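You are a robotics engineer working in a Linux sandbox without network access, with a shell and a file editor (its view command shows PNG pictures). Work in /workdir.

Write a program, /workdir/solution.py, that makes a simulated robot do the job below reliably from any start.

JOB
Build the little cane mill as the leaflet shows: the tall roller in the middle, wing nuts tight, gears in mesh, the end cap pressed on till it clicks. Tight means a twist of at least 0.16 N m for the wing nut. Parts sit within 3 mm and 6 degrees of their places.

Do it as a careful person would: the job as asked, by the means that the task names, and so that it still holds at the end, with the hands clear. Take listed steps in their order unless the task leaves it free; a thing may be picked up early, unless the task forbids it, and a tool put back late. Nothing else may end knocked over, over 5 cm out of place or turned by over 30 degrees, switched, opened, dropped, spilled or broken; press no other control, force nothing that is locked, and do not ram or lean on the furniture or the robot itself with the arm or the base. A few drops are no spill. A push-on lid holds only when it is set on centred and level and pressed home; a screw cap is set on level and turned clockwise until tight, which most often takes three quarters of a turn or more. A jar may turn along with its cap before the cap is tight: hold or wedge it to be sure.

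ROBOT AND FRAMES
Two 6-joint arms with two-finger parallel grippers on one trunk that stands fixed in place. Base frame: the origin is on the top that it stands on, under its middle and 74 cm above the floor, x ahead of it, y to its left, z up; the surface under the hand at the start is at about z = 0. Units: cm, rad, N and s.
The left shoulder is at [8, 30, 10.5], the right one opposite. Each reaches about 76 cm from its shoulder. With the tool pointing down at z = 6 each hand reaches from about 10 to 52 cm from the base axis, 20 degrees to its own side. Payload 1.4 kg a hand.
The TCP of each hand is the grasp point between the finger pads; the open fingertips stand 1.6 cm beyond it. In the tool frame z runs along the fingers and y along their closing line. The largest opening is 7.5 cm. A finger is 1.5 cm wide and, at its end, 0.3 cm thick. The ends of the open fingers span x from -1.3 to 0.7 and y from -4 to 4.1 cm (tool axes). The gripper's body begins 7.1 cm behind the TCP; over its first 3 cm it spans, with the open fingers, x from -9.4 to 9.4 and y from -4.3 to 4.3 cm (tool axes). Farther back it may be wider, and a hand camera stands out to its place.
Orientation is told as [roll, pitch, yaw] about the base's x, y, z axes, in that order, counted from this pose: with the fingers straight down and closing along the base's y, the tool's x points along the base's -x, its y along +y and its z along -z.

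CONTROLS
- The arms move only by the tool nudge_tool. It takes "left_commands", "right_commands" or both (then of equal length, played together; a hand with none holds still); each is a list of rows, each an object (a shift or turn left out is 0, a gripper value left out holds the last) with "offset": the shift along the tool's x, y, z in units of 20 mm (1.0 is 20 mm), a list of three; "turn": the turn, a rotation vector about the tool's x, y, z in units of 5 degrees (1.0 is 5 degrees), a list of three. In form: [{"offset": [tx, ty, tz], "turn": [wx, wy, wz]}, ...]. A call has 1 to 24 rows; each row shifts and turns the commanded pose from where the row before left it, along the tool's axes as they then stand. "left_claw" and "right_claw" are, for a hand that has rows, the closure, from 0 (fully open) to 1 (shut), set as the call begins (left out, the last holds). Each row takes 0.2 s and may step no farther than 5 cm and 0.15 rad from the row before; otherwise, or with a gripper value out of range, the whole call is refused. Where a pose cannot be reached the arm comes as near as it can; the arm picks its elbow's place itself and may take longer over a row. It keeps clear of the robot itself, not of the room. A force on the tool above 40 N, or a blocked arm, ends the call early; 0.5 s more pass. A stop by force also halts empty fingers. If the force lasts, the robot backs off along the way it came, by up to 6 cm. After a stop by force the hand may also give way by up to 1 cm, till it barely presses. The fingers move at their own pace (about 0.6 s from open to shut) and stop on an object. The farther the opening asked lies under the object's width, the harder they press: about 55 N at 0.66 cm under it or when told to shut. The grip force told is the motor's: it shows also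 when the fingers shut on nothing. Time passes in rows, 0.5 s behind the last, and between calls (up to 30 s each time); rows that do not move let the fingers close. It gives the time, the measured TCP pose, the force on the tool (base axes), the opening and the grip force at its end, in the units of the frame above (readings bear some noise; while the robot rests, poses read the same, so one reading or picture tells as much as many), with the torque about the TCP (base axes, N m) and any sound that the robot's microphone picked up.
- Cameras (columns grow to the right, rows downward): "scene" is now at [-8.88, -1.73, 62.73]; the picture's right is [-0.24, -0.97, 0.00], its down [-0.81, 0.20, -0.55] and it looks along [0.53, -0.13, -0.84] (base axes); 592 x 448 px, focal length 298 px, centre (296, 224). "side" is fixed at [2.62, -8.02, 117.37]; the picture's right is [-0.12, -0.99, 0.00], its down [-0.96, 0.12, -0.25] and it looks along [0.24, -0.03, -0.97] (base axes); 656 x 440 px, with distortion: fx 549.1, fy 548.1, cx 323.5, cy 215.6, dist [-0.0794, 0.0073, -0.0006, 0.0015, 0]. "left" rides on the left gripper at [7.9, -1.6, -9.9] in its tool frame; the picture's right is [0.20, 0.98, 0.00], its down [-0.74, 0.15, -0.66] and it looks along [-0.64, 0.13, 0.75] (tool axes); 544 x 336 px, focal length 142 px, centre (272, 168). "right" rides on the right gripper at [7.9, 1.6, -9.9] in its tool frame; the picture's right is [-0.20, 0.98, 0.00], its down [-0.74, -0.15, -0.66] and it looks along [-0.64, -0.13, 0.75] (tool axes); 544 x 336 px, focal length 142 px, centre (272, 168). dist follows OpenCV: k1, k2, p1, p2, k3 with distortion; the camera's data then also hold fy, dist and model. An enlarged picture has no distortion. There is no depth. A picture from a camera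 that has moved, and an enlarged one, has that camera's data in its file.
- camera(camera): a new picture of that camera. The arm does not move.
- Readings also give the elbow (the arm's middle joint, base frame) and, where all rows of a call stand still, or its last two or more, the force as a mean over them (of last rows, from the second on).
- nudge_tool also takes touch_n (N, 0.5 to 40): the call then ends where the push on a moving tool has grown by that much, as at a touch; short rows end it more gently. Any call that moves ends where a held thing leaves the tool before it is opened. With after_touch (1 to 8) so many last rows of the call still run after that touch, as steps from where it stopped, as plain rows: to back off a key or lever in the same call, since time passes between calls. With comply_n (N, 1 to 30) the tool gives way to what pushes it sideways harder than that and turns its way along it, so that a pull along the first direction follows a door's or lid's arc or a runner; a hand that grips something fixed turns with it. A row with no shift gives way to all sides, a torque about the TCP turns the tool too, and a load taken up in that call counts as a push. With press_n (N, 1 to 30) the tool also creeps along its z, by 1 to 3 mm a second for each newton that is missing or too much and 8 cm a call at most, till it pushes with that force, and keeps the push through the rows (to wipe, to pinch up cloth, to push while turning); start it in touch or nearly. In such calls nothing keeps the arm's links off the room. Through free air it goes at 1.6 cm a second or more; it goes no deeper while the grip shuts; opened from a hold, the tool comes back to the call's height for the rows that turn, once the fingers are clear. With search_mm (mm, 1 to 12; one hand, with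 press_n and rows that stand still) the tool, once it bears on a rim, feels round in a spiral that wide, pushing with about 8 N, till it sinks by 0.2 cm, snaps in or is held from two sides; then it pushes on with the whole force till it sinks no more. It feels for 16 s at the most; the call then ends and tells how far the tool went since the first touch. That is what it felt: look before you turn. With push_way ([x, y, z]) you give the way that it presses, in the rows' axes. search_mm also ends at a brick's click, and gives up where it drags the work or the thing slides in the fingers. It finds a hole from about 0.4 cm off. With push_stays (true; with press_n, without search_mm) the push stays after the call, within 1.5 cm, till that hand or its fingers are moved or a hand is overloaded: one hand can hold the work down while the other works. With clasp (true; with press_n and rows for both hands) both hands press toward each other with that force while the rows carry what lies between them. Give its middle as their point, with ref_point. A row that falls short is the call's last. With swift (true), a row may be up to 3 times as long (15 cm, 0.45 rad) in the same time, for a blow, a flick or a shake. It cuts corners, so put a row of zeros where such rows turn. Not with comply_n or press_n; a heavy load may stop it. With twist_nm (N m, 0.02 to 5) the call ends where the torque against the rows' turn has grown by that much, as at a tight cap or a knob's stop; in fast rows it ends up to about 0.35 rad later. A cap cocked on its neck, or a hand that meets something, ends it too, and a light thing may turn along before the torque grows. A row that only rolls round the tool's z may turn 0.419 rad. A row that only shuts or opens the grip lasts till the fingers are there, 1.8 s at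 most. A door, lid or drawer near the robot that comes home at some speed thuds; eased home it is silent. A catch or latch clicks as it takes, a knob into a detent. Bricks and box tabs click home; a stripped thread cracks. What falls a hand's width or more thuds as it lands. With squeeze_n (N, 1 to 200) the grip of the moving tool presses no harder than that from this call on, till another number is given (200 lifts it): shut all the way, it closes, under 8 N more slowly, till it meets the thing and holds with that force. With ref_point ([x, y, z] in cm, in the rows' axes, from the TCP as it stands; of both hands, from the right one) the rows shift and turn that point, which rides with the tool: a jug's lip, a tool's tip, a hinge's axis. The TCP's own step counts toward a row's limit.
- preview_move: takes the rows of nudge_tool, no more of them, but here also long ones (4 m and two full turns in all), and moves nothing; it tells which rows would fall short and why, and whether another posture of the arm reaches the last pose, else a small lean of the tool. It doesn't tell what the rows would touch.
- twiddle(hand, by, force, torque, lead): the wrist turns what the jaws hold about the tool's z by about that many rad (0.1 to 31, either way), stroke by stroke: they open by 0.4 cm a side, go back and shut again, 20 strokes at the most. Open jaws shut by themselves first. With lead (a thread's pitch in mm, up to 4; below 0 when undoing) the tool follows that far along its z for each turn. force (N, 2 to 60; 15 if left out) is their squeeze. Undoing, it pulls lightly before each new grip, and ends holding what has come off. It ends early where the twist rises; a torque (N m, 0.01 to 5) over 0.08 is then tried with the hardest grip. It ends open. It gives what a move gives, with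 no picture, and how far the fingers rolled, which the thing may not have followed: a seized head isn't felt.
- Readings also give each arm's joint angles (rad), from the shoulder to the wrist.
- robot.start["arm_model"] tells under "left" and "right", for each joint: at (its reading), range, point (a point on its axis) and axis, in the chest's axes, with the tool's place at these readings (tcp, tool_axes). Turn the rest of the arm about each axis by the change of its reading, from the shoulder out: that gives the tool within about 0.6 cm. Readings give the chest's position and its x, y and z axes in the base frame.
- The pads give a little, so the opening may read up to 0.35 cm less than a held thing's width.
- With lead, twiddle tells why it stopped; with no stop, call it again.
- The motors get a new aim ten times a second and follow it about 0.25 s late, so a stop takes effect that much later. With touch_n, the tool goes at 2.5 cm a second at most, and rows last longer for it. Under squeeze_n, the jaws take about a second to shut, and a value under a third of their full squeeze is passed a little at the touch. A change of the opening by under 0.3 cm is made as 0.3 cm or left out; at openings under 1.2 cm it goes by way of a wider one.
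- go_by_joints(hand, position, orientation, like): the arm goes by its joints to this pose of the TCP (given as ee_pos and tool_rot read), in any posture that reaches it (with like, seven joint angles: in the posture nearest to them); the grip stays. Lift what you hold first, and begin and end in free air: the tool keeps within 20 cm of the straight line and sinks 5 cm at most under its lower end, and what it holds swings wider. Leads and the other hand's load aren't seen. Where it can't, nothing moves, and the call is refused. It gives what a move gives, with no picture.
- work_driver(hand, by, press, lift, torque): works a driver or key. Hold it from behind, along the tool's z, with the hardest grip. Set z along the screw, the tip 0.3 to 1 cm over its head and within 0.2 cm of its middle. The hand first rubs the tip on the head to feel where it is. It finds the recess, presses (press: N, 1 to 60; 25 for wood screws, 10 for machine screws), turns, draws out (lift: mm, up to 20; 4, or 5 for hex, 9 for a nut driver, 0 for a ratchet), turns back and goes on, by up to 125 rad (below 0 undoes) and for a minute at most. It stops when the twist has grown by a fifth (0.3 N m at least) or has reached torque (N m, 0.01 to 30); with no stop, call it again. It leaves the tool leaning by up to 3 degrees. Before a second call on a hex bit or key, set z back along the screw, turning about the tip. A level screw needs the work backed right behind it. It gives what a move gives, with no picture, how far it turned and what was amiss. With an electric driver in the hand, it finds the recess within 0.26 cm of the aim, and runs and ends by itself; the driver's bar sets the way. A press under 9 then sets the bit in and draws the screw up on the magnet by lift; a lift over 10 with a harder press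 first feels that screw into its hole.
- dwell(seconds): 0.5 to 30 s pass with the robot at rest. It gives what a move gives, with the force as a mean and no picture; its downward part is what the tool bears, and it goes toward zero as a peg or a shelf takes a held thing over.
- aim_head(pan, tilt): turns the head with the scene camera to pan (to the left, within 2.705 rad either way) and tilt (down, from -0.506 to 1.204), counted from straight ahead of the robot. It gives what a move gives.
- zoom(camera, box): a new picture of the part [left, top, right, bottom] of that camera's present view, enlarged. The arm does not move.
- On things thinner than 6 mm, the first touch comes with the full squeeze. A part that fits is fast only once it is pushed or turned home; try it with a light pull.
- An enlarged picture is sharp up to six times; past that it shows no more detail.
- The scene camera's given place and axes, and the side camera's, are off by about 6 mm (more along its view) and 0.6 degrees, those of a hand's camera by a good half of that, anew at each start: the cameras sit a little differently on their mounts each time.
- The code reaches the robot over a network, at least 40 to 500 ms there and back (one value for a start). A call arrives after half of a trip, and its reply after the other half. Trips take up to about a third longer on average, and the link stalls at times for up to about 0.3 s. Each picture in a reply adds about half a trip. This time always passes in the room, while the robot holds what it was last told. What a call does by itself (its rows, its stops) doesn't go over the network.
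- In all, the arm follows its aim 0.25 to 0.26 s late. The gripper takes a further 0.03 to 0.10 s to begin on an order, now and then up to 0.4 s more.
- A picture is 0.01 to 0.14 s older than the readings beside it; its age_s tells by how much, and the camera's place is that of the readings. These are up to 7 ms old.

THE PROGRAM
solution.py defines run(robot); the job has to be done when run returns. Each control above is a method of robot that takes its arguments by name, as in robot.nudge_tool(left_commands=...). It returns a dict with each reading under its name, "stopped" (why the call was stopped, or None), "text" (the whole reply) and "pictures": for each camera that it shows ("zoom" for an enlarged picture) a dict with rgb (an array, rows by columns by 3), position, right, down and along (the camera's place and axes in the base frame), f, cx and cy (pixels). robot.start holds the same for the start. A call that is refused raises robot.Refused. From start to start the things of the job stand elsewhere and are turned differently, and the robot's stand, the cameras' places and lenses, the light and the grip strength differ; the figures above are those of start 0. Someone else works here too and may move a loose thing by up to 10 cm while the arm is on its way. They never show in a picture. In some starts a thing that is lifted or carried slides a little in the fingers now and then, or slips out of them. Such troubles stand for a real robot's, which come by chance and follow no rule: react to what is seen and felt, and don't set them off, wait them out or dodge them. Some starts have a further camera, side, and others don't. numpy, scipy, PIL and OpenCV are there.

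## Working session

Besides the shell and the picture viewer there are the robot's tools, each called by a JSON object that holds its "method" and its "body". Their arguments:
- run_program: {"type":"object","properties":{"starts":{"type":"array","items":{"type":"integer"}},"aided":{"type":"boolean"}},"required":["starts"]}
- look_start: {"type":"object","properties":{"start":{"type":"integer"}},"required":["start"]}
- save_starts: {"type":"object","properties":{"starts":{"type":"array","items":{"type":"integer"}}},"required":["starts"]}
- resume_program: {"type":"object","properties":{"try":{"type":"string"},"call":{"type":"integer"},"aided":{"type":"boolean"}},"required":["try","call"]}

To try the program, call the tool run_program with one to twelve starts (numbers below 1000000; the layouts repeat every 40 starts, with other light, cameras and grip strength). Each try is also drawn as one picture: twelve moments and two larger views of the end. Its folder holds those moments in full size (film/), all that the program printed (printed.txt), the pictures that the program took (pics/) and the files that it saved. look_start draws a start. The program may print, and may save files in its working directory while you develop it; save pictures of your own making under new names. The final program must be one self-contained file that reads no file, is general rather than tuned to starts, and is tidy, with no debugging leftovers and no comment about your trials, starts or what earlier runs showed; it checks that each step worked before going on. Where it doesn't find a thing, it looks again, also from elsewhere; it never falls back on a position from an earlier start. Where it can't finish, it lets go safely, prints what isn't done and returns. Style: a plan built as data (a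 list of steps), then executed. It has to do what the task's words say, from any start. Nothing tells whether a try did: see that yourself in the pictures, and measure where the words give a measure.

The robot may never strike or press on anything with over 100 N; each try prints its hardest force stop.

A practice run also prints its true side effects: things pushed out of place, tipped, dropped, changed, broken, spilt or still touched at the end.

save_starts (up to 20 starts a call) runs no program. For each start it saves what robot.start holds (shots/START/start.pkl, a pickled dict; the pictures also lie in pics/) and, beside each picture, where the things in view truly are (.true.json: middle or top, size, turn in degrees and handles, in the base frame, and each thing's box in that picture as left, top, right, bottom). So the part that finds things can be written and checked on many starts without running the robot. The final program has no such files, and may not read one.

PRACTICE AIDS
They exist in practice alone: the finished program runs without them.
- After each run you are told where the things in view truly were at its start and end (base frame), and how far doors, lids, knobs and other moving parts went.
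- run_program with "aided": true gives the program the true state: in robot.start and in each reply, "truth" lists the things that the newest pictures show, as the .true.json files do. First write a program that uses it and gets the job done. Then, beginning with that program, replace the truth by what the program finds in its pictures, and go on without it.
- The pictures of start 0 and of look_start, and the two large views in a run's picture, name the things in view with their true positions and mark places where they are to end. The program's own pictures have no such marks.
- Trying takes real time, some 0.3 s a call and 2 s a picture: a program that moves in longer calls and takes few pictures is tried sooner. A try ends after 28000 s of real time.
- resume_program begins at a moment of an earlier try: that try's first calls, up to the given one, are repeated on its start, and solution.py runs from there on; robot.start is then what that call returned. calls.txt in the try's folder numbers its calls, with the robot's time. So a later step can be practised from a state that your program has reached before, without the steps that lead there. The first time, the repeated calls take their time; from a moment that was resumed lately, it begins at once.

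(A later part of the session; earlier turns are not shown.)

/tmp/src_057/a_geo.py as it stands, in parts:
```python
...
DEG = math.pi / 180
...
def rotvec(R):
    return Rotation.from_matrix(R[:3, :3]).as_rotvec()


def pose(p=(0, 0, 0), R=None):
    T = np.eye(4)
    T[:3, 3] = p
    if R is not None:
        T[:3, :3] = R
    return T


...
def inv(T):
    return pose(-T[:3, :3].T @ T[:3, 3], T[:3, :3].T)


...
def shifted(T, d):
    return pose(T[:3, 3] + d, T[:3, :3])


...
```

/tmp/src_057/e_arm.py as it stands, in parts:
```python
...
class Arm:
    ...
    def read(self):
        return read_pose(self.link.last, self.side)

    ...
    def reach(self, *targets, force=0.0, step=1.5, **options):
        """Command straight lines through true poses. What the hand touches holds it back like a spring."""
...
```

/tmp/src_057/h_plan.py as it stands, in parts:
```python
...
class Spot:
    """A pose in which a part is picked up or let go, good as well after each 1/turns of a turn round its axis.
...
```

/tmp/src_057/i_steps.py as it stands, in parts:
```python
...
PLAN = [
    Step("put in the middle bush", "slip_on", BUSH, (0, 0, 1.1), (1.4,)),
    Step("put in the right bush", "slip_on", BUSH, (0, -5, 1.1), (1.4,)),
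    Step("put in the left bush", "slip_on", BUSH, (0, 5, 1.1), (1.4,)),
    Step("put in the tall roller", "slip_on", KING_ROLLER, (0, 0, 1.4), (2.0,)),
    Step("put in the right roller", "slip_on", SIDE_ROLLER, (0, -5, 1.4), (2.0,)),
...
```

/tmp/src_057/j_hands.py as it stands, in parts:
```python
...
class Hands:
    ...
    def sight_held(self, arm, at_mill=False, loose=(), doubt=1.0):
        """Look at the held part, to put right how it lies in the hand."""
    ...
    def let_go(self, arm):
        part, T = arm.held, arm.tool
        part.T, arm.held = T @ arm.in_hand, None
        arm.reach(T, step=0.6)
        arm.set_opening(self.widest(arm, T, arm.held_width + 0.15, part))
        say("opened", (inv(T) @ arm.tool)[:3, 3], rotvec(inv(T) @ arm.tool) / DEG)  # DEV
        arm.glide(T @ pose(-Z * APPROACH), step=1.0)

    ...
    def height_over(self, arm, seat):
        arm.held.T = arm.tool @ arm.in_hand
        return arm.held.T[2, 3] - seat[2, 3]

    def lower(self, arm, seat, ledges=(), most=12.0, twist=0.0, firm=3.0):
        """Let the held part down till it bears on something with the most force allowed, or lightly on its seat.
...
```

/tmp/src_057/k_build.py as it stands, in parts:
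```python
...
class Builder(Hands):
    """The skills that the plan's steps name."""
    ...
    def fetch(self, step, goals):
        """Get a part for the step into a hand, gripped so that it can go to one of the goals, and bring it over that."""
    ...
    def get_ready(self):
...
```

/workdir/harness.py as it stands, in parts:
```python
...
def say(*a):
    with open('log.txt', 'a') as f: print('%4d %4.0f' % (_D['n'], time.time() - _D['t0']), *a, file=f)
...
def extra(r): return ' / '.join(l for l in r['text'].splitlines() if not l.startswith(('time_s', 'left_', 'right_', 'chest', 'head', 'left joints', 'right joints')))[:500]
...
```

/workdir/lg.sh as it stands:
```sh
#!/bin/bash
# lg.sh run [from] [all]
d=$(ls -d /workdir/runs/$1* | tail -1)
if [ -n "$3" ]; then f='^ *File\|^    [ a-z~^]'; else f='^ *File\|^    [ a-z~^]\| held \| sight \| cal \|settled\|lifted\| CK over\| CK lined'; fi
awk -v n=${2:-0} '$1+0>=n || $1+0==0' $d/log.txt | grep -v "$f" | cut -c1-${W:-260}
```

```bash
cd /workdir && for s in 299 308 311 309; do echo "== $s"; n=$(grep "CK step press on" runs/057_start$s/log.txt | head -1 | awk '{print $1}'); W=200 ./lg.sh 057_start$s $n all | grep -v "  still\|CK " | head -60; done
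```

```text
== 299
1067 3183 mill 0.65 [175, 182] [-0.02  0.01 -0.  ] -0.00
1067 3184 route press on the end cap right 2.5 [ -6.28 -42.77   0.75] tilt 1 w 2.20 lean 21 [0.   0.49 1.89]
1072 3191 sight end cap [0.63 0.   0.  ] [253, 0, 0] part [ 0.02 -0.03  0.02] tool [-0.08  0.12 -0.07]
1078 3196 at grip None [0.17 0.01 0.06] open 4.01/4.00 [0.3, 0.0, 2.0]
1079 3198 gripped 1.94 of 2.20 53.2 [0.7, -0.7, -0.9]
1080 3201 lifted [0.2, 0.3, -1.0] 1.94 [0.2  0.01 3.04] [ 0.24  0.28  0.   -0.27  0.05  0.28]
1083 3203 held end cap [0.63 0.  ] [0.63 0.   0.  ] [115, 0, 0] place [-0.19  0.01 -0.03] [ 0.35 -0.07  0.03] tool [-0. -0. -0.] 0.0
1088 3214 held end cap [0.63 0.  ] [0.63 0.59 0.  ] [114, 63, 0] place [-0.04 -0.01  0.04] [-0.22  0.45 -0.02] tool [ 0.02 -0.02  0.01] 0.0
1092 3220 held end cap [0.53 0.37] [0.56 0.49 0.47 0.  ] [115, 115, 66, 0] place [-0.08 -0.    0.1 ] [-0.42 -0.56 -0.04] tool [ 0.   -0.18  0.04] 0.5
1092 3221   off [-0.13 -0.17  0.93] [-0.63 -0.39  0.  ]
1099 3234 held end cap [0.53 0.39] [0.55 0.51 0.41 0.  ] [115, 115, 69, 0] place [-0. -0.  0.] [ 0.04 -0.01 -0.  ] tool [-0.05  0.03  0.06] 0.2
1099 3234   off [ 0.04 -0.04  0.31] [-0.42  0.14  0.  ]
1100 3243    down 0 [ 0.04 -0.07  0.71] [ 0.01 -0.19 -0.13] [1.8, 0.1, 4.2] 
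1101 3255    down 0 [ 0.07 -0.1   0.24] [-0.06  0.03 -0.13] [1.6, 1.1, 1.4] 
1102 3271    down 0 [ 0.07 -0.08  0.04] [-0.02 -0.08 -0.13] [1.2, 1.1, 4.9] 
1103 3283    down 3 [ 0.08 -0.07 -0.01] [ 0.08 -0.05 -0.09] [-1.8, -2.0, 5.6] 
1104 3299    press 6 -0.055972600578419573 [-0.3, 0.4, 13.6] 
1105 3316    press 9 -0.10005812956419113 [-0.9, -0.3, 17.3] 
1106 3330    press 12 -0.29695226316088075 [-2.9, -1.6, 16.5] 
1107 3341    press 15 -0.3501438481569217 [-2.5, -0.5, 17.6] 
1108 3354    press 18 -0.4197070234914211 [-3.1, -1.3, 19.3] 
1109 3368    press 21 -0.5610898662694339 [-1.9, -2.1, 21.4] 
1110 3383    press 24 -0.6949561804953266 [1.0, -1.0, 22.7] heard: snap
1112 3410 opened [-0.17  0.04  0.03] [-0.07 -0.17  0.17]
1116 3416 seen end cap [0.58 0.36] [0.58 0.58 0.  ] [249, 136, 0] place [ 0.06 -0.03 -0.08] [-0.57  0.24 -0.  ] tool [ 0.09  0.01 -0.11] 0.2
1116 3416 TRUE 
1118 3419 mill 0.64 [174, 183] [-0.02  0.01 -0.  ] -0.00
1121 3426 END
== 308
1210 3439 mill 0.66 [222, 76] [-0.01  0.   -0.  ] 0.05
1210 3440 route press on the end cap right 2.7 [ -9.32 -38.65   0.74] tilt 1 w 2.20 lean 20 [0.   0.49 1.89]
1216 3447 sight end cap [0.65 0.   0.  ] [258, 0, 0] part [ 0.06 -0.11  0.  ] tool [-0.19  0.41 -0.01]
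1220 3450 at grip None [-0.03  0.07 -0.02] open 4.01/4.00 [1.4, 0.2, 1.4]
1221 3451 gripped 2.09 of 2.20 52.9 [0.8, -0.1, 1.1]
1222 3454 lifted [-0.4, 0.1, -2.3] 2.09 [-0.05  0.11  3.17] [ 0.09 -0.3   0.34 -0.11 -0.   -0.09]
1225 3456 held end cap [0.59 0.  ] [0.59 0.   0.  ] [143, 0, 0] place [-0.01  0.01  0.08] [ 0.36 -0.22  0.01] tool [0. 0. 0.] 0.0
1229 3465 held end cap [0.6 0. ] [0.6  0.66 0.  ] [141, 69, 0] place [ 0.01  0.01 -0.02] [0.06 0.1  0.03] tool [ 0.12 -0.    0.11] 0.0
1233 3471 held end cap [0.57 0.3 ] [0.59 0.55 0.65 0.  ] [141, 141, 71, 0] place [-0.02 -0.    0.04] [-0.08 -0.09 -0.01] tool [ 0.16 -0.03  0.07] 0.2
1233 3474 held end cap [0.57 0.3 ] [0.59 0.55 0.65 0.  ] [141, 141, 71, 0] place [-0.02 -0.    0.04] [-0.08 -0.09 -0.01] tool [ 0.16 -0.03  0.07] 0.2
1233 3478 held end cap [0.57 0.3 ] [0.59 0.55 0.65 0.  ] [141, 141, 71, 0] place [-0.03 -0.    0.04] [-0.08 -0.09 -0.  ] tool [ 0.16 -0.03  0.07] 0.2
1233 3481 held end cap [0.57 0.3 ] [0.59 0.55 0.65 0.  ] [141, 141, 71, 0] place [-0.27 -0.    0.06] [-18.04  -0.08  -0.01] tool [ 0.16 -0.03  0.07] 0.2
1233 3484 held end cap [0.57 0.3 ] [0.59 0.55 0.65 0.  ] [141, 141, 71, 0] place [ 0.22 -0.    0.1 ] [17.87 -0.08 -0.01] tool [ 0.16 -0.03  0.06] 0.2
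1233 3488 held end cap [0.57 0.3 ] [0.59 0.55 0.65 0.  ] [140, 140, 71, 0] place [-0.5  -0.    0.16] [-35.98  -0.08  -0.  ] tool [ 0.16 -0.03  0.07] 0.2
1233 3493 held end cap [0.31 0.3 ] [0.31 0.31 0.12 0.  ] [160, 160, 109, 0] place [ 0.89  0.1  -0.2 ] [-13.8   -1.14   0.3 ] tool [ 0.15 -0.04  0.07] 0.3
1233 3496 held end cap [0.3 0.3] [0.28 0.33 0.1  0.  ] [196, 196, 119, 0] place [-0.47  0.1   0.05] [17.31 -8.66  0.1 ] tool [ 0.11 -0.05  0.07] 0.3
1233 3500 held end cap [0.31 0.3 ] [0.29 0.33 0.1  0.  ] [164, 164, 117, 0] place [ 1.09  0.15 -0.11] [ 0.29 -4.64  0.44] tool [ 0.15 -0.04  0.07] 0.3
1233 3503 held end cap [0.57 0.3 ] [0.59 0.55 0.65 0.  ] [141, 141, 71, 0] place [-0.02 -0.    0.04] [-0.08 -0.09 -0.01] tool [ 0.16 -0.03  0.07] 0.2
1233 3504   off [-0.12 -0.09  1.23] [-0.38 -0.09  0.  ]
1239 3545 held end cap [0.56 0.29] [0.59 0.54 0.59 0.  ] [142, 142, 78, 0] place [ 0.01 -0.   -0.02] [ 0.03 -0.02 -0.  ] tool [-0.05  0.08 -0.04] 0.2
1239 3549 held end cap [0.57 0.29] [0.6  0.54 0.58 0.  ] [142, 142, 77, 0] place [ 0.02  0.   -0.04] [ 0.07 -0.04  0.01] tool [-0.    0.07 -0.09] 0.4
1239 3552 held end cap [0.57 0.29] [0.6  0.54 0.58 0.  ] [141, 141, 77, 0] place [ 0.02  0.   -0.03] [ 0.07 -0.03  0.03] tool [ 0.    0.07 -0.09] 0.4
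1239 3555 held end cap [0.57 0.29] [0.6  0.54 0.59 0.  ] [141, 141, 78, 0] place [-0.25 -0.   -0.  ] [-17.93  -0.03   0.01] tool [-0.05  0.08 -0.05] 0.2
1239 3559 held end cap [0.57 0.28] [0.59 0.54 0.58 0.  ] [142, 142, 78, 0] place [0.27 0.   0.04] [17.97 -0.07  0.01] tool [-0.05  0.08 -0.04] 0.3
1239 3565 held end cap [0.24 0.29] [0.21 0.27 0.2  0.  ] [137, 137, 62, 0] place [-0.54  0.09 -0.02] [-19.63   0.9    0.27] tool [ 0.05  0.08 -0.06] 0.5
1239 3568 held end cap [0.3  0.28] [0.28 0.33 0.09 0.  ] [168, 168, 125, 0] place [ 0.98  0.05 -0.28] [-11.98  10.73   0.29] tool [-0.07  0.07 -0.04] 0.3
1239 3573 held end cap [0.23 0.29] [0.21 0.25 0.1  0.  ] [207, 207, 132, 0] place [ 0.16  0.23 -0.28] [-12.62  -8.77   0.33] tool [-0.23  0.01  0.04] 0.2
1239 3578 held end cap [0.25 0.28] [0.26 0.24 0.11 0.  ] [120, 141, 7, 0] place [-0.07 -0.04 -0.77] [-0.58  2.93 -0.13] tool [-0.05  0.07 -0.04] 0.4
1239 3582 held end cap [0.56 0.29] [0.59 0.54 0.59 0.  ] [142, 142, 78, 0] place [ 0.01 -0.   -0.02] [ 0.03 -0.02 -0.  ] tool [-0.05  0.08 -0.04] 0.2
1239 3582   off [0.14 0.04 0.22] [-0.1  -0.25 -0.  ]
1245 3623 held end cap [0.58 0.29] [0.61 0.55 0.58 0.  ] [140, 140, 76, 0] place [ 0.01  0.   -0.02] [ 0.08 -0.01  0.01] tool [ 0.02  0.06 -0.01] 0.1
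1245 3626 held end cap [0.58 0.29] [0.6  0.55 0.58 0.  ] [141, 141, 76, 0] place [ 0.01  0.   -0.01] [ 0.02 -0.06  0.01] tool [-0.03  0.06  0.04] 0.3
1245 3628 held end cap [0.58 0.29] [0.6  0.55 0.57 0.  ] [141, 141, 76, 0] place [ 0.01  0.   -0.01] [ 0.01 -0.06  0.04] tool [-0.03  0.06  0.04] 0.3
1245 3631 held end cap [0.58 0.29] [0.61 0.55 0.58 0.  ] [140, 140, 76, 0] place [-0.24  0.   -0.01] [-17.88  -0.01   0.02] tool [ 0.01  0.06 -0.01] 0.2
1245 3634 held end cap [0.58 0.29] [0.6  0.55 0.58 0.  ] [142, 142, 76, 0] place [0.25 0.   0.06] [17.97 -0.05  0.02] tool [-0.02  0.06  0.04] 0.5
1245 3637 held end cap [0.24 0.29] [0.22 0.26 0.08 0.  ] [207, 207, 114, 0] place [ 0.37  0.24 -0.45] [  4.56 -12.48   0.19] tool [-0.04  0.05  0.04] 0.5
1245 3642 held end cap [0.31 0.29] [0.28 0.33 0.09 0.  ] [171, 171, 123, 0] place [ 0.94  0.08 -0.25] [-11.46   9.19   0.33] tool [-0.07  0.04  0.04] 0.6
1245 3646 held end cap [0.23 0.3 ] [0.21 0.26 0.08 0.  ] [208, 208, 112, 0] place [ 0.17  0.24 -0.28] [-13.06 -12.53   0.18] tool [-0.03  0.06  0.04] 0.5
1245 3652 held end cap [0.3  0.29] [0.31 0.29 0.13 0.  ] [160, 160, 120, 0] place [1.02 0.06 0.09] [ 4.88 -3.99  0.2 ] tool [-0.05  0.05  0.04] 0.6
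1245 3654 held end cap [0.58 0.29] [0.61 0.55 0.58 0.  ] [140, 140, 76, 0] place [ 0.01  0.   -0.02] [ 0.08 -0.01  0.01] tool [ 0.02  0.06 -0.01] 0.1
1245 3654   off [ 0.03 -0.02  0.28] [ 0.04 -0.13 -0.  ]
1246 3691    down 0 [0.14 0.06 0.66] [ 0.3  -0.61  0.52] [2.0, 0.9, 1.5] 
1247 3699    down 0 [0.13 0.06 0.01] [ 0.36 -0.71  0.52] [0.1, 0.3, 0.9] 
1248 3706    down 3 [ 0.14 -0.   -0.03] [ 0.27 -0.76  0.48] [2.7, 0.9, 6.1] 
1249 3716    press 6 -0.10550802800135095 [-2.7, -1.7, 8.5] 
1250 3726    press 9 -0.21098359177821813 [1.6, 1.1, 12.5] heard: snap
1252 3745 opened [ 0.06  0.05 -0.08] [-0.17 -0.16 -0.16]
1256 3750 seen end cap [0.63 0.34] [0.63 0.64 0.  ] [258, 173, 0] place [ 0.08  0.02 -0.06] [-0.11 -0.01 -0.  ] tool [0.05 0.03 0.04] 0.6
1256 3750 TRUE 
1258 3753 mill 0.67 [222, 86] [-0.01 -0.   -0.  ] 0.04
1261 3760 END
== 311
1210 3528 mill 0.65 [238, 108] [-0.05  0.01  0.  ] -0.00
1210 3529 route press on the end cap right 3.0 [ -4.05 -40.88   0.74] tilt 1 w 2.20 lean 21 [0.   0.49 1.89]
1216 3536 sight end cap [0.62 0.63 0.  ] [258, 100, 0] part [-0.   -0.02 -0.01] tool [ 0.04  0.04 -0.01]
1221 3541 at grip None [0.13 0.   0.06] open 4.03/4.00 [-0.3, -0.4, 1.0]
1222 3542 gripped 2.07 of 2.20 58.0 [-1.1, -0.3, -0.1]
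1223 3545 lifted [0.0, 0.0, -2.0] 2.07 [ 0.18 -0.1   3.08] [ 0.03  0.55 -0.14 -0.42  0.05  0.14]
1226 3546 held end cap [0.58 0.  ] [0.58 0.67 0.  ] [130, 46, 0] place [-0.13  0.01 -0.07] [ 0.06 -0.3   0.01] tool [-0.04 -0.03 -0.01] 0.0
1231 3556 held end cap [0.6 0. ] [0.6  0.66 0.  ] [130, 62, 0] place [ 0.01 -0.   -0.  ] [ 0.79 -0.   -0.01] tool [-0.05  0.06 -0.05] 0.0
1235 3562 held end cap [0.52 0.33] [0.58 0.46 0.66 0.  ] [131, 131, 60, 0] place [ 0.03  0.01 -0.03] [ 0.13 -0.12  0.02] tool [ 0.04  0.06 -0.04] 0.3
1235 3567 held end cap [0.52 0.33] [0.58 0.46 0.66 0.  ] [129, 129, 60, 0] place [ 0.03  0.01 -0.04] [ 0.15 -0.14  0.02] tool [ 0.05  0.06 -0.04] 0.3
1235 3570 held end cap [0.52 0.33] [0.58 0.46 0.66 0.  ] [129, 129, 60, 0] place [ 0.03  0.01 -0.04] [ 0.15 -0.14  0.03] tool [ 0.05  0.06 -0.04] 0.3
1235 3574 held end cap [0.52 0.32] [0.58 0.46 0.66 0.  ] [130, 130, 61, 0] place [-0.18  0.01 -0.06] [-17.8   -0.15   0.03] tool [ 0.05  0.06 -0.04] 0.3
1235 3579 held end cap [0.52 0.33] [0.58 0.46 0.66 0.  ] [129, 129, 60, 0] place [0.23 0.01 0.05] [18.11 -0.15  0.02] tool [ 0.05  0.06 -0.04] 0.3
1235 3583 held end cap [0.22 0.32] [0.24 0.21 0.09 0.  ] [204, 204, 104, 0] place [ 0.43  0.03 -0.38] [ 3.47 11.97  0.53] tool [ 0.06  0.07 -0.04] 0.4
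1235 3586 held end cap [0.52 0.32] [0.58 0.46 0.66 0.  ] [129, 129, 60, 0] place [0.39 0.01 0.2 ] [36.06 -0.2   0.02] tool [ 0.04  0.06 -0.04] 0.3
1235 3589 held end cap [0.36 0.33] [0.36 0.36 0.06 0.  ] [156, 156, 60, 0] place [-0.62  0.03  0.19] [15.01 -8.01  0.16] tool [ 0.06  0.07 -0.04] 0.4
1235 3591 held end cap [0.26 0.32] [0.26 0.26 0.   0.  ] [115, 135, 0, 0] place [-0.6  -0.11 -0.36] [-5.22  1.57 -0.24] tool [ 0.06  0.07 -0.04] 0.4
1235 3593 held end cap [0.52 0.33] [0.58 0.46 0.66 0.  ] [131, 131, 60, 0] place [ 0.03  0.01 -0.03] [ 0.13 -0.12  0.02] tool [ 0.04  0.06 -0.04] 0.3
1235 3594   off [-0.    0.08  0.89] [ 1.42 -0.16 -0.  ]
1241 3636 held end cap [0.53 0.33] [0.58 0.47 0.63 0.  ] [130, 130, 61, 0] place [ 0.01  0.   -0.01] [0.02 0.05 0.01] tool [ 0.05 -0.02  0.04] 0.1
1241 3639 held end cap [0.53 0.33] [0.58 0.47 0.63 0.  ] [129, 129, 61, 0] place [ 0.01  0.   -0.01] [0.04 0.05 0.01] tool [ 0.05 -0.02  0.04] 0.1
1241 3643 held end cap [0.53 0.33] [0.58 0.47 0.63 0.  ] [129, 129, 61, 0] place [ 0.01  0.   -0.01] [0.04 0.04 0.01] tool [ 0.05 -0.02  0.03] 0.1
1241 3646 held end cap [0.53 0.33] [0.58 0.47 0.63 0.  ] [130, 130, 61, 0] place [-0.19  0.   -0.03] [-17.93   0.04   0.01] tool [ 0.05 -0.02  0.03] 0.1
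1241 3650 held end cap [0.53 0.33] [0.58 0.47 0.63 0.  ] [129, 129, 61, 0] place [0.2  0.   0.07] [17.99  0.01  0.01] tool [ 0.05 -0.02  0.03] 0.1
1241 3654 held end cap [0.21 0.32] [0.19 0.24 0.14 0.  ] [210, 210, 117, 0] place [ 0.62  0.3  -0.73] [ 2.02 -5.05  0.69] tool [ 0.05 -0.02  0.03] 0.1
1241 3657 held end cap [0.29 0.32] [0.26 0.32 0.27 0.  ] [150, 150, 36, 0] place [-0.02 -0.14  0.75] [15.98 -5.02 -0.66] tool [ 0.05 -0.02  0.03] 0.1
1241 3659 held end cap [0.36 0.33] [0.36 0.35 0.07 0.  ] [157, 157, 67, 0] place [-0.57  0.03  0.19] [14.92 -6.5   0.09] tool [ 0.05 -0.02  0.04] 0.1
1241 3661 held end cap [0.23 0.32] [0.22 0.24 0.38 0.  ] [141, 141, 74, 0] place [0.63 0.13 0.37] [-0.35 -1.96  0.32] tool [ 0.06 -0.01  0.03] 0.1
1241 3664 held end cap [0.53 0.33] [0.58 0.47 0.63 0.  ] [130, 130, 61, 0] place [ 0.01  0.   -0.01] [0.02 0.05 0.01] tool [ 0.05 -0.02  0.04] 0.1
1241 3664   off [-0.03  0.04  0.29] [ 0.09 -0.17  0.  ]
1242 3701    down 0 [-0.04 -0.05  0.83] [ 0.36 -0.49  0.08] [0.6, 1.9, 6.8] 
1243 3715    down 0 [-0.02 -0.01  0.8 ] [ 0.61 -0.73  0.08] [1.4, 0.1, 7.3] 
1244 3726    down 3 [ 0.01 -0.1   0.82] [ 0.49 -0.61 -0.04] [-0.5, -0.2, 5.2] 
1245 3735    down 6 [-0.03 -0.07  0.79] [ 0.15 -0.29  0.07] [-2.4, -2.8, 4.0] 
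1250 3749 held end cap [0.52 0.32] [0.58 0.47 0.66 0.  ] [130, 130, 61, 0] place [-0.01 -0.    0.01] [-0.15 -0.01 -0.01] tool [ 0.06 -0.08  0.06] 0.2
1250 3751 held end cap [0.52 0.32] [0.58 0.47 0.66 0.  ] [131, 131, 61, 0] place [-0.01 -0.    0.01] [-0.15 -0.02 -0.01] tool [ 0.06 -0.08  0.06] 0.2
1250 3754 held end cap [0.52 0.32] [0.58 0.47 0.66 0.  ] [131, 131, 61, 0] place [-0.01 -0.    0.01] [-0.15 -0.02 -0.  ] tool [ 0.06 -0.08  0.06] 0.2
1250 3756 held end cap [0.53 0.32] [0.58 0.47 0.66 0.  ] [131, 131, 61, 0] place [-0.21 -0.   -0.  ] [-18.1   -0.03  -0.01] tool [ 0.06 -0.08  0.06] 0.2
1250 3758 held end cap [0.52 0.32] [0.58 0.47 0.66 0.  ] [130, 130, 61, 0] place [ 0.17 -0.    0.09] [17.81 -0.02 -0.01] tool [ 0.06 -0.08  0.06] 0.2
1250 3761 held end cap [0.21 0.32] [0.2  0.22 0.13 0.  ] [211, 211, 119, 0] place [ 0.63  0.29 -0.72] [ 2.   -2.17  0.76] tool [ 0.07 -0.07  0.07] 0.2
1250 3764 held end cap [0.52 0.32] [0.58 0.47 0.66 0.  ] [130, 130, 62, 0] place [ 0.33 -0.    0.22] [35.77 -0.08 -0.01] tool [ 0.05 -0.08  0.06] 0.2
1250 3766 held end cap [0.35 0.32] [0.35 0.35 0.09 0.  ] [156, 156, 68, 0] place [-0.59  0.02  0.24] [15.21 -7.08  0.09] tool [ 0.07 -0.08  0.05] 0.2
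1250 3769 held end cap [0.28 0.32] [0.28 0.27 0.07 0.  ] [155, 155, 86, 0] place [0.76 0.02 0.21] [1.85 8.69 0.22] tool [ 0.07 -0.07  0.06] 0.2
1250 3772 held end cap [0.52 0.32] [0.58 0.47 0.66 0.  ] [130, 130, 61, 0] place [-0.01 -0.    0.01] [-0.15 -0.01 -0.01] tool [ 0.06 -0.08  0.06] 0.2
1250 3772   off [-0.15  0.01  0.98] [-0.57  0.24 -0.  ]
1256 3812 held end cap [0.54 0.32] [0.6  0.48 0.6  0.  ] [130, 130, 64, 0] place [-0.  0.  0.] [-0.02 -0.01  0.  ] tool [ 0.01 -0.02 -0.03] 0.2
1256 3815 held end cap [0.54 0.32] [0.59 0.48 0.09 0.  ] [130, 130, 75, 0] place [-0.02 -0.    0.02] [-0.05  0.04 -0.01] tool [-0.19 -0.25  0.17] 0.1
1256 3818 held end cap [0.54 0.32] [0.6  0.48 0.59 0.  ] [130, 130, 64, 0] place [-0.  0.  0.] [-0.02 -0.02  0.03] tool [ 0.02 -0.02 -0.04] 0.2
1256 3821 held end cap [0.54 0.31] [0.59 0.48 0.59 0.  ] [130, 130, 64, 0] place [-0.21  0.   -0.02] [-17.97  -0.03   0.01] tool [ 0.02 -0.02 -0.04] 0.2
1256 3824 held end cap [0.54 0.31] [0.6  0.48 0.6  0.  ] [130, 130, 64, 0] place [0.19 0.   0.08] [17.93 -0.04  0.01] tool [ 0.02 -0.02 -0.04] 0.2
1256 3828 held end cap [0.22 0.3 ] [0.2  0.24 0.15 0.  ] [202, 202, 122, 0] place [ 0.5   0.25 -0.56] [ 2.54 -6.73  0.5 ] tool [-0.15  0.01 -0.04] 1.1
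1256 3831 held end cap [0.54 0.31] [0.6  0.48 0.6  0.  ] [130, 130, 64, 0] place [0.34 0.   0.22] [35.89 -0.11  0.01] tool [ 0.02 -0.02 -0.04] 0.2
1256 3834 held end cap [0.32 0.3 ] [0.31 0.34 0.14 0.  ] [162, 162, 88, 0] place [-0.48  0.07  0.06] [12.74 -6.76  0.16] tool [-0.11  0.03 -0.01] 0.5
1256 3837 held end cap [0.3 0.3] [0.31 0.3  0.06 0.  ] [147, 147, 85, 0] place [ 0.77 -0.01  0.21] [ 1.63 13.34  0.24] tool [ 0.03 -0.01 -0.04] 0.3
1256 3840 held end cap [0.54 0.32] [0.6  0.48 0.6  0.  ] [130, 130, 64, 0] place [-0.  0.  0.] [-0.02 -0.01  0.  ] tool [ 0.01 -0.02 -0.03] 0.2
1256 3840   off [0.01 0.08 0.27] [ 0.04 -0.08  0.  ]
1257 3879    down 0 [0.07 0.09 0.47] [0.07 0.05 0.  ] [2.5, 1.9, 2.5] 
1258 3889    down 0 [0.1  0.15 0.02] [ 0.36 -0.23  0.  ] [1.1, 2.2, 7.1] 
1259 3900    down 3 [ 0.06  0.19 -0.02] [-0.01 -0.03  0.07] [1.0, -0.2, 8.4] 
1260 3912    press 6 -0.11756765883098375 [1.5, 1.9, 12.8] 
== 309
1299 3734 mill 0.70 [221, 140] [-0.03 -0.   -0.  ] 0.02
1299 3735 route press on the end cap right 2.9 [ -3.01 -28.6    0.72] tilt 1 w 2.20 lean 21 [0.   0.5  2.15]
1304 3741 sight end cap [0.7  0.64 0.  ] [259, 197, 0] part [ 0.02 -0.02 -0.01] tool [-0.07  0.02 -0.02]
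1306 3744 at grip None [-0.02 -0.04 -0.  ] open 4.00/4.00 [-0.5, -0.3, 0.2]
1307 3756 gripped 2.08 of 2.20 58.0 [0.9, -1.3, 2.1]
1308 3770 lifted [-0.3, 0.2, -1.3] 2.08 [ 0.07 -0.1   3.09] [-0.14  0.29  0.03 -0.33  0.03  0.09]
1311 3772 held end cap [0.65 0.  ] [0.65 0.58 0.  ] [151, 98, 0] place [-0.02  0.02 -0.02] [-0.08 -0.12  0.05] tool [0.09 0.02 0.04] 0.1
1315 3780 held end cap [0.65 0.  ] [0.65 0.66 0.  ] [153, 74, 0] place [ 0.05  0.   -0.01] [0.39 0.01 0.01] tool [ 0.08 -0.04  0.07] 0.0
1319 3785 held end cap [0.61 0.41] [0.63 0.58 0.61 0.  ] [153, 153, 75, 0] place [-0.02 -0.    0.03] [-0.03 -0.08 -0.01] tool [ 0.14 -0.03  0.12] 0.3
1319 3786   off [-0.15 -0.08  1.29] [ 0.13  0.11 -0.  ]
1325 3797 held end cap [0.6  0.39] [0.63 0.57 0.61 0.  ] [153, 153, 103, 0] place [ 0.01  0.   -0.01] [-0.02 -0.06  0.  ] tool [-0.04  0.06 -0.03] 0.1
1325 3797   off [0.12 0.04 0.26] [-0.04  0.05  0.  ]
1326 3808    down 0 [-0.03  0.05  0.89] [ 0.24 -0.31 -0.07] [0.9, 1.1, 10.7] 
1327 3823    down 3 [0.01 0.03 0.91] [ 0.17  0.04 -0.09] [-1.5, -1.1, 1.6] 
1328 3834    down 6 [-0.    0.03  0.89] [ 0.28 -0.16 -0.21] [-0.2, 0.6, 9.5] 
1333 3850 held end cap [0.6 0.4] [0.62 0.58 0.6  0.  ] [153, 153, 85, 0] place [-0.02 -0.    0.03] [-0.2   0.04 -0.01] tool [-0.02  0.03  0.09] 0.3
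1333 3850   off [ 0.16 -0.15  0.94] [-0.77 -0.69 -0.  ]
1339 3862 held end cap [0.6 0.4] [0.62 0.58 0.6  0.  ] [153, 153, 93, 0] place [ 0.01 -0.   -0.01] [0.06 0.04 0.  ] tool [-0.   -0.01 -0.04] 0.1
1339 3862   off [-0.01  0.07  0.23] [ 0.06 -0.13 -0.  ]
1340 3870    down 0 [0.13 0.06 0.6 ] [-0.12 -0.19 -0.06] [1.7, -0.2, 2.2] 
1341 3880    down 0 [0.12 0.06 0.11] [ 0.02 -0.11 -0.06] [1.3, 0.5, 3.7] 
1342 3889    down 3 [0.13 0.06 0.07] [-0.14 -0.27 -0.02] [-1.9, -1.4, 3.2] 
1343 3905    press 6 0.015627406708476954 [-2.4, -1.9, 8.9] 
1344 3915    press 9 0.00262918639994858 [-1.1, -0.1, 15.2] 
1345 3931    press 12 -0.06831754198533879 [-2.8, -1.5, 17.1] 
1346 3946    press 15 -0.166554195679387 [-2.6, -1.0, 20.0] 
1347 3962    press 18 -0.3209439385719737 [-1.8, -0.6, 19.1] 
1348 3977    press 21 -0.48658290536826776 [-1.0, 0.7, 22.5] 
1349 3994    press 24 -0.5742715397310807 [-0.5, 1.0, 21.7] 
1350 4007    press 27 -0.7225821566241439 [-0.7, 0.1, 24.1] heard: snap
1352 4036 opened [-0.24  0.05 -0.16] [ 0.12 -0.46 -0.16]
1356 4041 seen end cap [0.65 0.41] [0.65 0.68 0.  ] [259, 133, 0] place [ 0.2   0.1  -0.02] [ 0.18  0.06 -0.  ] tool [ 0.1  -0.01 -0.08] 0.3
1356 4041 TRUE 
1358 4043 mill 0.69 [221, 135] [-0.02  0.   -0.  ] 0.02
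1362 4052 END
```

```bash
cd /workdir && grep -h -r "press [0-9]* .*heard" runs/*/log.txt -H | awk '{split($1,a,"/"); printf "%s cmd %s h %.2f F %s\n", a[2], $4=="press"?$5:$4, ($4=="press"?$6:$5), ($4=="press"?$9:$8)}' | column -c 200; grep -r "doesn't click" runs/*/log.txt | head; ls runs/057_start308/dbg | tail -8
```

```text
runs/042_start133/log.txt:1782 5610 TROUBLE the end cap doesn't click 
runs/042_start133/log.txt:1835 5706 TROUBLE the end cap doesn't click 
runs/042_start133/log.txt:1889 5798 TROUBLE the end cap doesn't click 
runs/042_start133/log.txt:1980 6054 TROUBLE the end cap doesn't click 
runs/042_start133/log.txt:    raise Trouble("the end cap doesn't click")
runs/042_start133/log.txt:<run_path>.Trouble: the end cap doesn't click
1208_held.jpg
1216_sight.jpg
1225_held.jpg
1229_held.jpg
1233_held.jpg
1239_held.jpg
1245_held.jpg
1256_held.jpgbash: column: command not found
```

View /workdir/runs/057_start308/dbg/1239_held.jpg

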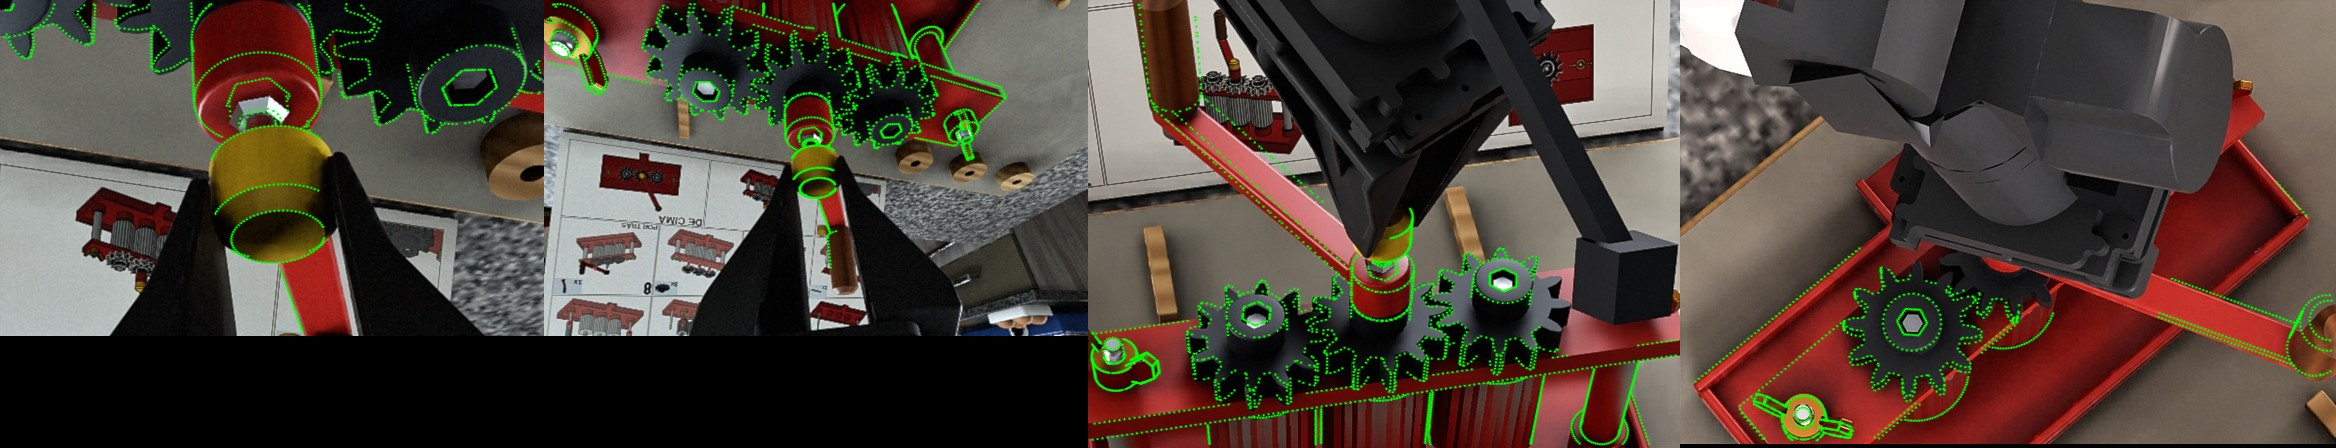

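```bash
cd /workdir && python3 - <<'EOF'
import glob, re
for f in sorted(glob.glob('runs/0[45]*/log.txt')):
    L = open(f).read().splitlines()
    sc = [float(m.group(1)) for l in L for m in [re.search(r'held end cap \[0\.[4-9]\d* +([\d.]+) *\]', l)] if m and float(m.group(1)) > 0]
    pr = [re.search(r'press (\d+) (\S+) \[.*, (\S+)\] *(.*)', l) for l in L if re.search(r' press \d+ ', l)]
    if sc or pr: print(f[5:-8], 'scenery %.2f' % min(sc) if sc else '', ' '.join('%s:%.2f/%s%s' % (m.group(1), float(m.group(2)), m.group(3), '*' if m.group(4) else '') for m in pr[-4:] if m))
EOF
W=160 ./lg.sh 042_start133 1740 all | grep -v "still\|CK " | head -50
```

```text
040_start20 scenery 0.37 
041_start81 scenery 0.41 9:-0.19/13.4 12:-0.29/17.2 15:-0.36/17.6 18:-0.72/16.6*
041_start83 scenery 0.41 18:-0.53/18.2 21:-0.57/19.9 24:-0.75/20.9 27:-0.90/25.1*
041_start89 scenery 0.41 15:-0.43/19.0 18:-0.53/21.2 21:-0.70/21.0 24:-0.83/25.4*
042_start124 scenery 0.37 18:-0.45/20.0 21:-0.70/20.3 24:-0.91/22.2 27:-1.01/22.6*
042_start125 scenery 0.47 6:-0.17/9.4 9:-0.31/13.0 12:-0.51/12.9*
042_start133 scenery 0.34 24:-1.80/-0.8* 27:-1.96/0.2* 30:-2.12/0.8* 33:-2.30/0.4*
042_start158 scenery 0.28 6:-0.17/10.1 9:-0.26/13.2 12:-0.29/14.1 15:-0.51/19.1*
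044_start175 scenery 0.37 6:0.00/9.5 9:-0.05/14.0 12:-0.17/13.7*
044_start178 scenery 0.41 18:-0.34/20.2 21:-0.63/21.4 24:-0.82/21.9 27:-1.00/21.9*
044_start183 scenery 0.39 9:-0.17/14.6* 12:-0.19/17.1* 15:-0.26/17.9* 18:-0.46/20.2*
051_start206 scenery 0.38 9:-0.05/17.1 12:-0.21/15.6 15:-0.26/19.5 18:-0.46/19.2*
051_start213 scenery 0.35 6:-0.10/10.7 9:-0.15/15.8 12:-0.18/17.3 15:-0.34/19.6*
051_start218 scenery 0.37 6:-0.17/8.1*
051_start224 scenery 0.37 6:-0.05/11.1 9:-0.09/12.2 12:-0.12/16.8 15:-0.27/19.1*
051_start234 scenery 0.40 6:-0.01/10.6 9:-0.06/13.6 12:-0.19/20.3*
051_start235 scenery 0.40 6:-0.10/12.3 9:-0.15/14.9 12:-0.29/14.5*
052_start245 scenery 0.41 9:-0.22/12.0* 12:-0.37/14.9* 15:-0.49/17.1* 18:-0.69/19.9*
052_start248 scenery 0.35 18:-0.49/19.7 21:-0.55/20.1 24:-0.72/23.5 27:-0.80/27.8*
052_start252 scenery 0.31 21:-0.73/19.4 24:-0.92/20.9 27:-0.97/23.7 30:-1.13/25.5*
052_start257 scenery 0.36 6:-0.10/10.5*
057_start299 scenery 0.37 15:-0.35/17.6 18:-0.42/19.3 21:-0.56/21.4 24:-0.69/22.7*
057_start301 scenery 0.39 6:-0.15/12.9*
057_start302 scenery 0.41 18:-0.43/20.3 21:-0.52/22.7 24:-0.62/22.3 27:-0.73/24.7*
057_start305 scenery 0.34 15:-0.49/15.9 18:-0.60/18.7 21:-0.81/18.1 24:-0.95/23.1*
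057_start307 scenery 0.35 6:-0.07/9.8 9:-0.12/15.6 12:-0.15/18.1 15:-0.29/20.6*
057_start308 scenery 0.28 6:-0.11/8.5 9:-0.21/12.5*
057_start309 scenery 0.39 18:-0.32/19.1 21:-0.49/22.5 24:-0.57/21.7 27:-0.72/24.1*
057_start311 scenery 0.31 12:-0.21/15.4 15:-0.30/19.4 18:-0.46/22.3 21:-0.72/22.1*
1742 5535 seen crank [0.17 0.46] [0.17 0.12 0.05] [273, 311, 105] place [ 0.03 -0.01  0.  ] [-0.28 -1.   -0.23] tool [ 0.02  0.09 -0.02] 0.4
1742 5537 seen crank [0.09 0.46] [0.09 0.1  0.07] [194, 316, 140] place [-0.58  0.43 -0.1 ] [0.34 1.36 2.83] tool [ 0.01 -0.01 -0.01] 0.1
1743 5538 TRUE [([42.9, -26.4, 3.5], 75.0, 90)]
1745 5540 mill 0.66 [163, 154] [ 0.08  0.16 -0.  ] -0.05
1745 5540 route press on the end cap right 2.5 [ -4.99 -41.06   0.75] tilt 0 w 2.2 lean 20 [0.   0.49 1.89]
1749 5544 sight end cap [0.61 0.   0.  ] [259, 0, 0] part [-0.02 -0.04  0.01] tool [ 0.08  0.13 -0.04]
1753 5547 at grip None [-0.03 -0.01  0.04] open 3.99/4.00 [-1.5, 1.9, 1.5]
1754 5552 gripped 1.99 of 2.20 56.9 [0.2, 0.3, -0.8]
1755 5556 lifted [0.3, -0.7, 0.0] 1.99 [-0.07  0.04  3.07] [-0.1   0.02  0.26 -0.15 -0.08  0.  ]
1758 5557 held end cap [0.58 0.  ] [0.58 0.   0.  ] [126, 0, 0] place [-0.    0.09 -0.04] [ 0.35 -0.09  0.19] tool [-0. -0. -0.] 0.0
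1764 5569 held end cap [0.57 0.36] [0.6  0.54 0.55 0.  ] [125, 125, 83, 0] place [ 0.01  0.   -0.01] [0.04 0.06 0.01] tool [-0.03 -0.18  0.1 ] 0.2
1764 5570   off [-0.07  0.1   1.1 ] [ 0.28 -0.04 -0.  ]
1769 5579 held end cap [0.56 0.37] [0.61 0.5  0.56 0.  ] [125, 125, 80, 0] place [-0.01 -0.    0.02] [-0.16 -0.04 -0.02] tool [-0.04 -0.02 -0.03] 0.1
1769 5579   off [0.   0.06 0.24] [ 0.36 -0.13  0.  ]
1770 5584    down 0 [0.01 0.07 0.54] [-0.23  0.02  0.17] [1.7, -0.1, 0.2] stops so far: 109, the hardest at 54 N
1771 5586    down 0 [-0.01  0.02 -0.11] [-0.25  0.14  0.17] [2.3, 0.4, 2.1] stops so far: 109, the hardest at 54 N
1772 5587    down 3 [-0.24 -0.04 -0.38] [-0.36  0.64  0.17] [-2.2, 0.1, -1.9] stops so far: 109, the hardest at 54 N
1773 5588    press 6 -0.5696249064921037 [0.5, 0.1, 1.4] stops so far: 109, the hardest at 54 N
1774 5589    press 9 -0.8173753747678614 [-1.2, 0.2, -1.3] stops so far: 109, the hardest at 54 N
1775 5591    press 12 -1.0139018396866746 [0.0, 0.6, 1.0] stops so far: 109, the hardest at 54 N
1776 5593    press 15 -1.2615055022108166 [1.3, 0.5, 0.7] stops so far: 109, the hardest at 54 N
1777 5595    press 18 -1.4159155910845804 [-0.9, -0.3, 0.1] stops so far: 109, the hardest at 54 N
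1778 5598    press 21 -1.5514847933905571 [-1.5, -0.8, -2.0] stops so far: 109, the hardest at 54 N
1779 5601    press 24 -1.7371277084413883 [1.9, 0.3, 1.2] stops so far: 109, the hardest at 54 N
1780 5604    press 27 -1.9610747095613785 [0.9, 0.4, 1.1] stops so far: 109, the hardest at 54 N
1781 5607    press 30 -2.044249279343429 [-1.7, -1.1, -0.5] stops so far: 109, the hardest at 54 N
1782 5610    press 33 -2.247668907756866 [0.6, 0.7, 0.3] stops so far: 109, the hardest at 54 N
1782 5610 TROUBLE the end cap doesn't click 
1784 5621    down 0 [-0.04  0.05  1.82] [ 0.02 -0.23  0.23] [0.7, 0.6, 0.3] stops so far: 109, the hardest at 54 N
1785 5623    down 0 [-0.02  0.02  0.52] [ 0.03 -0.23  0.11] [0.0, 2.5, 0.1] stops so far: 109, the hardest at 54 N
1786 5624    down 0 [-0.09 -0.04 -0.07] [-0.09 -0.2   0.23] [0.9, 1.0, 5.3] stops so far: 109, the hardest at 54 N
1787 5626    down 3 [-0.06 -0.08 -0.1 ] [-0.27 -0.19  0.21] [-0.1, -2.9, 6.4] stops so far: 109, the hardest at 54 N
1789 5628 opened [-0.04 -0.03  0.04] [ 0.14  0.24 -0.21]
1794 5638 mill 0.62 [188, 226] [ 0.09  0.15 -0.  ] -0.01
1798 5640 mill 0.62 [188, 226] [ 0.09  0.15 -0.  ] -0.01
1798 5640 route press on the end cap right 2.4 [-18.    22.    -0.45] tilt 0 w 2.2 lean 20 [0.   0.49 1.89]
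1803 5650 sight end cap [0.68 0.83 0.  ] [258, 9, 0] part [ 0.08 -0.04  0.02] tool [ 0.2  -0.07  0.08]
1806 5653 at grip None [0.01 0.04 0.04] open 3.88/4.00 [0.0, 0.2, 1.0]
1807 5654 gripped 1.96 of 2.20 56.8 [-0.8, -0.4, -0.3]
1808 5656 lifted [-0.9, 0.4, -1.3] 1.96 [0.01 0.05 3.21] [-0.01  0.1  -0.13  0.03 -0.   -0.  ]
1811 5658 held end cap [0.62 0.  ] [0.62 0.   0.  ] [118, 0, 0] place [-0.06  0.08 -0.02] [-0.19 -0.09  0.16] tool [-0. -0. -0.] 0.0
1816 5669 held end cap [0.56 0.36] [0.61 0.51 0.56 0.  ] [121, 121, 74, 0] place [ 0.03  0.01 -0.03] [ 0.66 -0.14  0.04] tool [-0.05 -0.05  0.11] 0.3
1816 5669   off [-0.04  0.01  1.27] [0.54 0.03 0.  ]
1822 5679 held end cap [0.56 0.37] [0.59 0.52 0.55 0.  ] [119, 119, 73, 0] place [-0.01 -0.    0.  ] [-0.19  0.15 -0.01] tool [ 0.01 -0.07 -0.02] 0.2
1822 5679   off [-0.04 -0.05  0.3 ] [-0.33  0.07 -0.  ]
1823 5683    down 0 [-0.07 -0.02  0.55] [-0.06 -0.24 -0.02] [3.5, 1.4, 2.8] stops so far: 109, the hardest at 54 N
1824 5684    down 0 [-0.03 -0.03 -0.02] [-0.06 -0.24 -0.02] [2.0, 0.5, 1.1] stops so far: 109, the hardest at 54 N
1825 5684    down 3 [-0.25 -0.12 -0.24] [-0.22  0.43 -0.14] [0.3, -0.5, 0.7] stops so far: 109, the hardest at 54 N
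1826 5685    press 6 -0.5746177883907428 [-0.6, -0.6, -1.1] stops so far: 109, the hardest at 54 N
1827 5686    press 9 -0.7824402401893025 [-0.5, 1.1, 0.3] stops so far: 109, the hardest at 54 N
```

```bash
cd /workdir && export OMP_NUM_THREADS=1 OPENBLAS_NUM_THREADS=1 && grep -n "^CAP\|def cap_" -A8 src/d_kit.py | head -40; cat > exp/press.py <<'EOF'
def experiment(robot):
    b = Builder(robot); b.get_ready()
    seat = pose((-12, -4, 0))
    arm, _, T = b.fetch(PLAN[-1], [Spot(seat, 24, ((0, 0), (1, 0), (2, 0)))])
    b.lower(arm, T, most=3.0)
    b.sight_held(arm)
    for force in range(6, 61, 3):
        reply = arm.reach(shifted(T, -0.2 * Z) @ inv(arm.in_hand), force=force, step=0.3)
        say('press', force, '%.2f' % b.height_over(arm, T), reply[arm.side + '_ft_force'], extra(reply))
        if force % 9 == 0:
            keep = arm.in_hand
            with suppress(Trouble): b.sight_held(arm)
            say('   slid', (inv(keep) @ arm.in_hand)[:3, 3], rotvec(inv(keep) @ arm.in_hand) / DEG); arm.in_hand = keep
        if reply['stopped']: break
    b.let_go(arm)
EOF
python3 build.py dev exp/press.py
```

```text
168:def cap_shape():
169-    s = Shape(0.07, COLOURED)
170-    s.drum(1.1, 0, 1.21)
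171-    s.drum(0.79, 1.2, 1.5, rims=(False, True), sides=False)
172-    s.circle(0.43, 0)
173-    return s.finish()
174-
175-
176-def plain_shape(*drums):
--
256:CAP = Kind("end cap", 1, "yellow", cap_shape(), 24, along_axis(2.2, [0.5, 0.9]), (0, 180, 90, 45),
257-           ((0, 0), (20, 0), (90, 90), (78, 90), (102, 90), (180, 180)))
258-KINDS = [BRIDGE, CRANK, GEAR, BUSH, NUT, CAP, KING_ROLLER, SIDE_ROLLER, SPACER]
259-
260-FOOT_SHAPE, BOARD_SHAPE, LEAFLET_SHAPE = foot_shape(), board_shape(), leaflet_shape()
261-SLAB_SHAPE, RIM_SHAPE = slab_shape(), slab_shape(0.45)
262-SHAFT_SHAPES = {SIDE_ROLLER.name: shaft_shape(11.8), KING_ROLLER.name: shaft_shape(14.2)}
263-
264-
3012 lines
```

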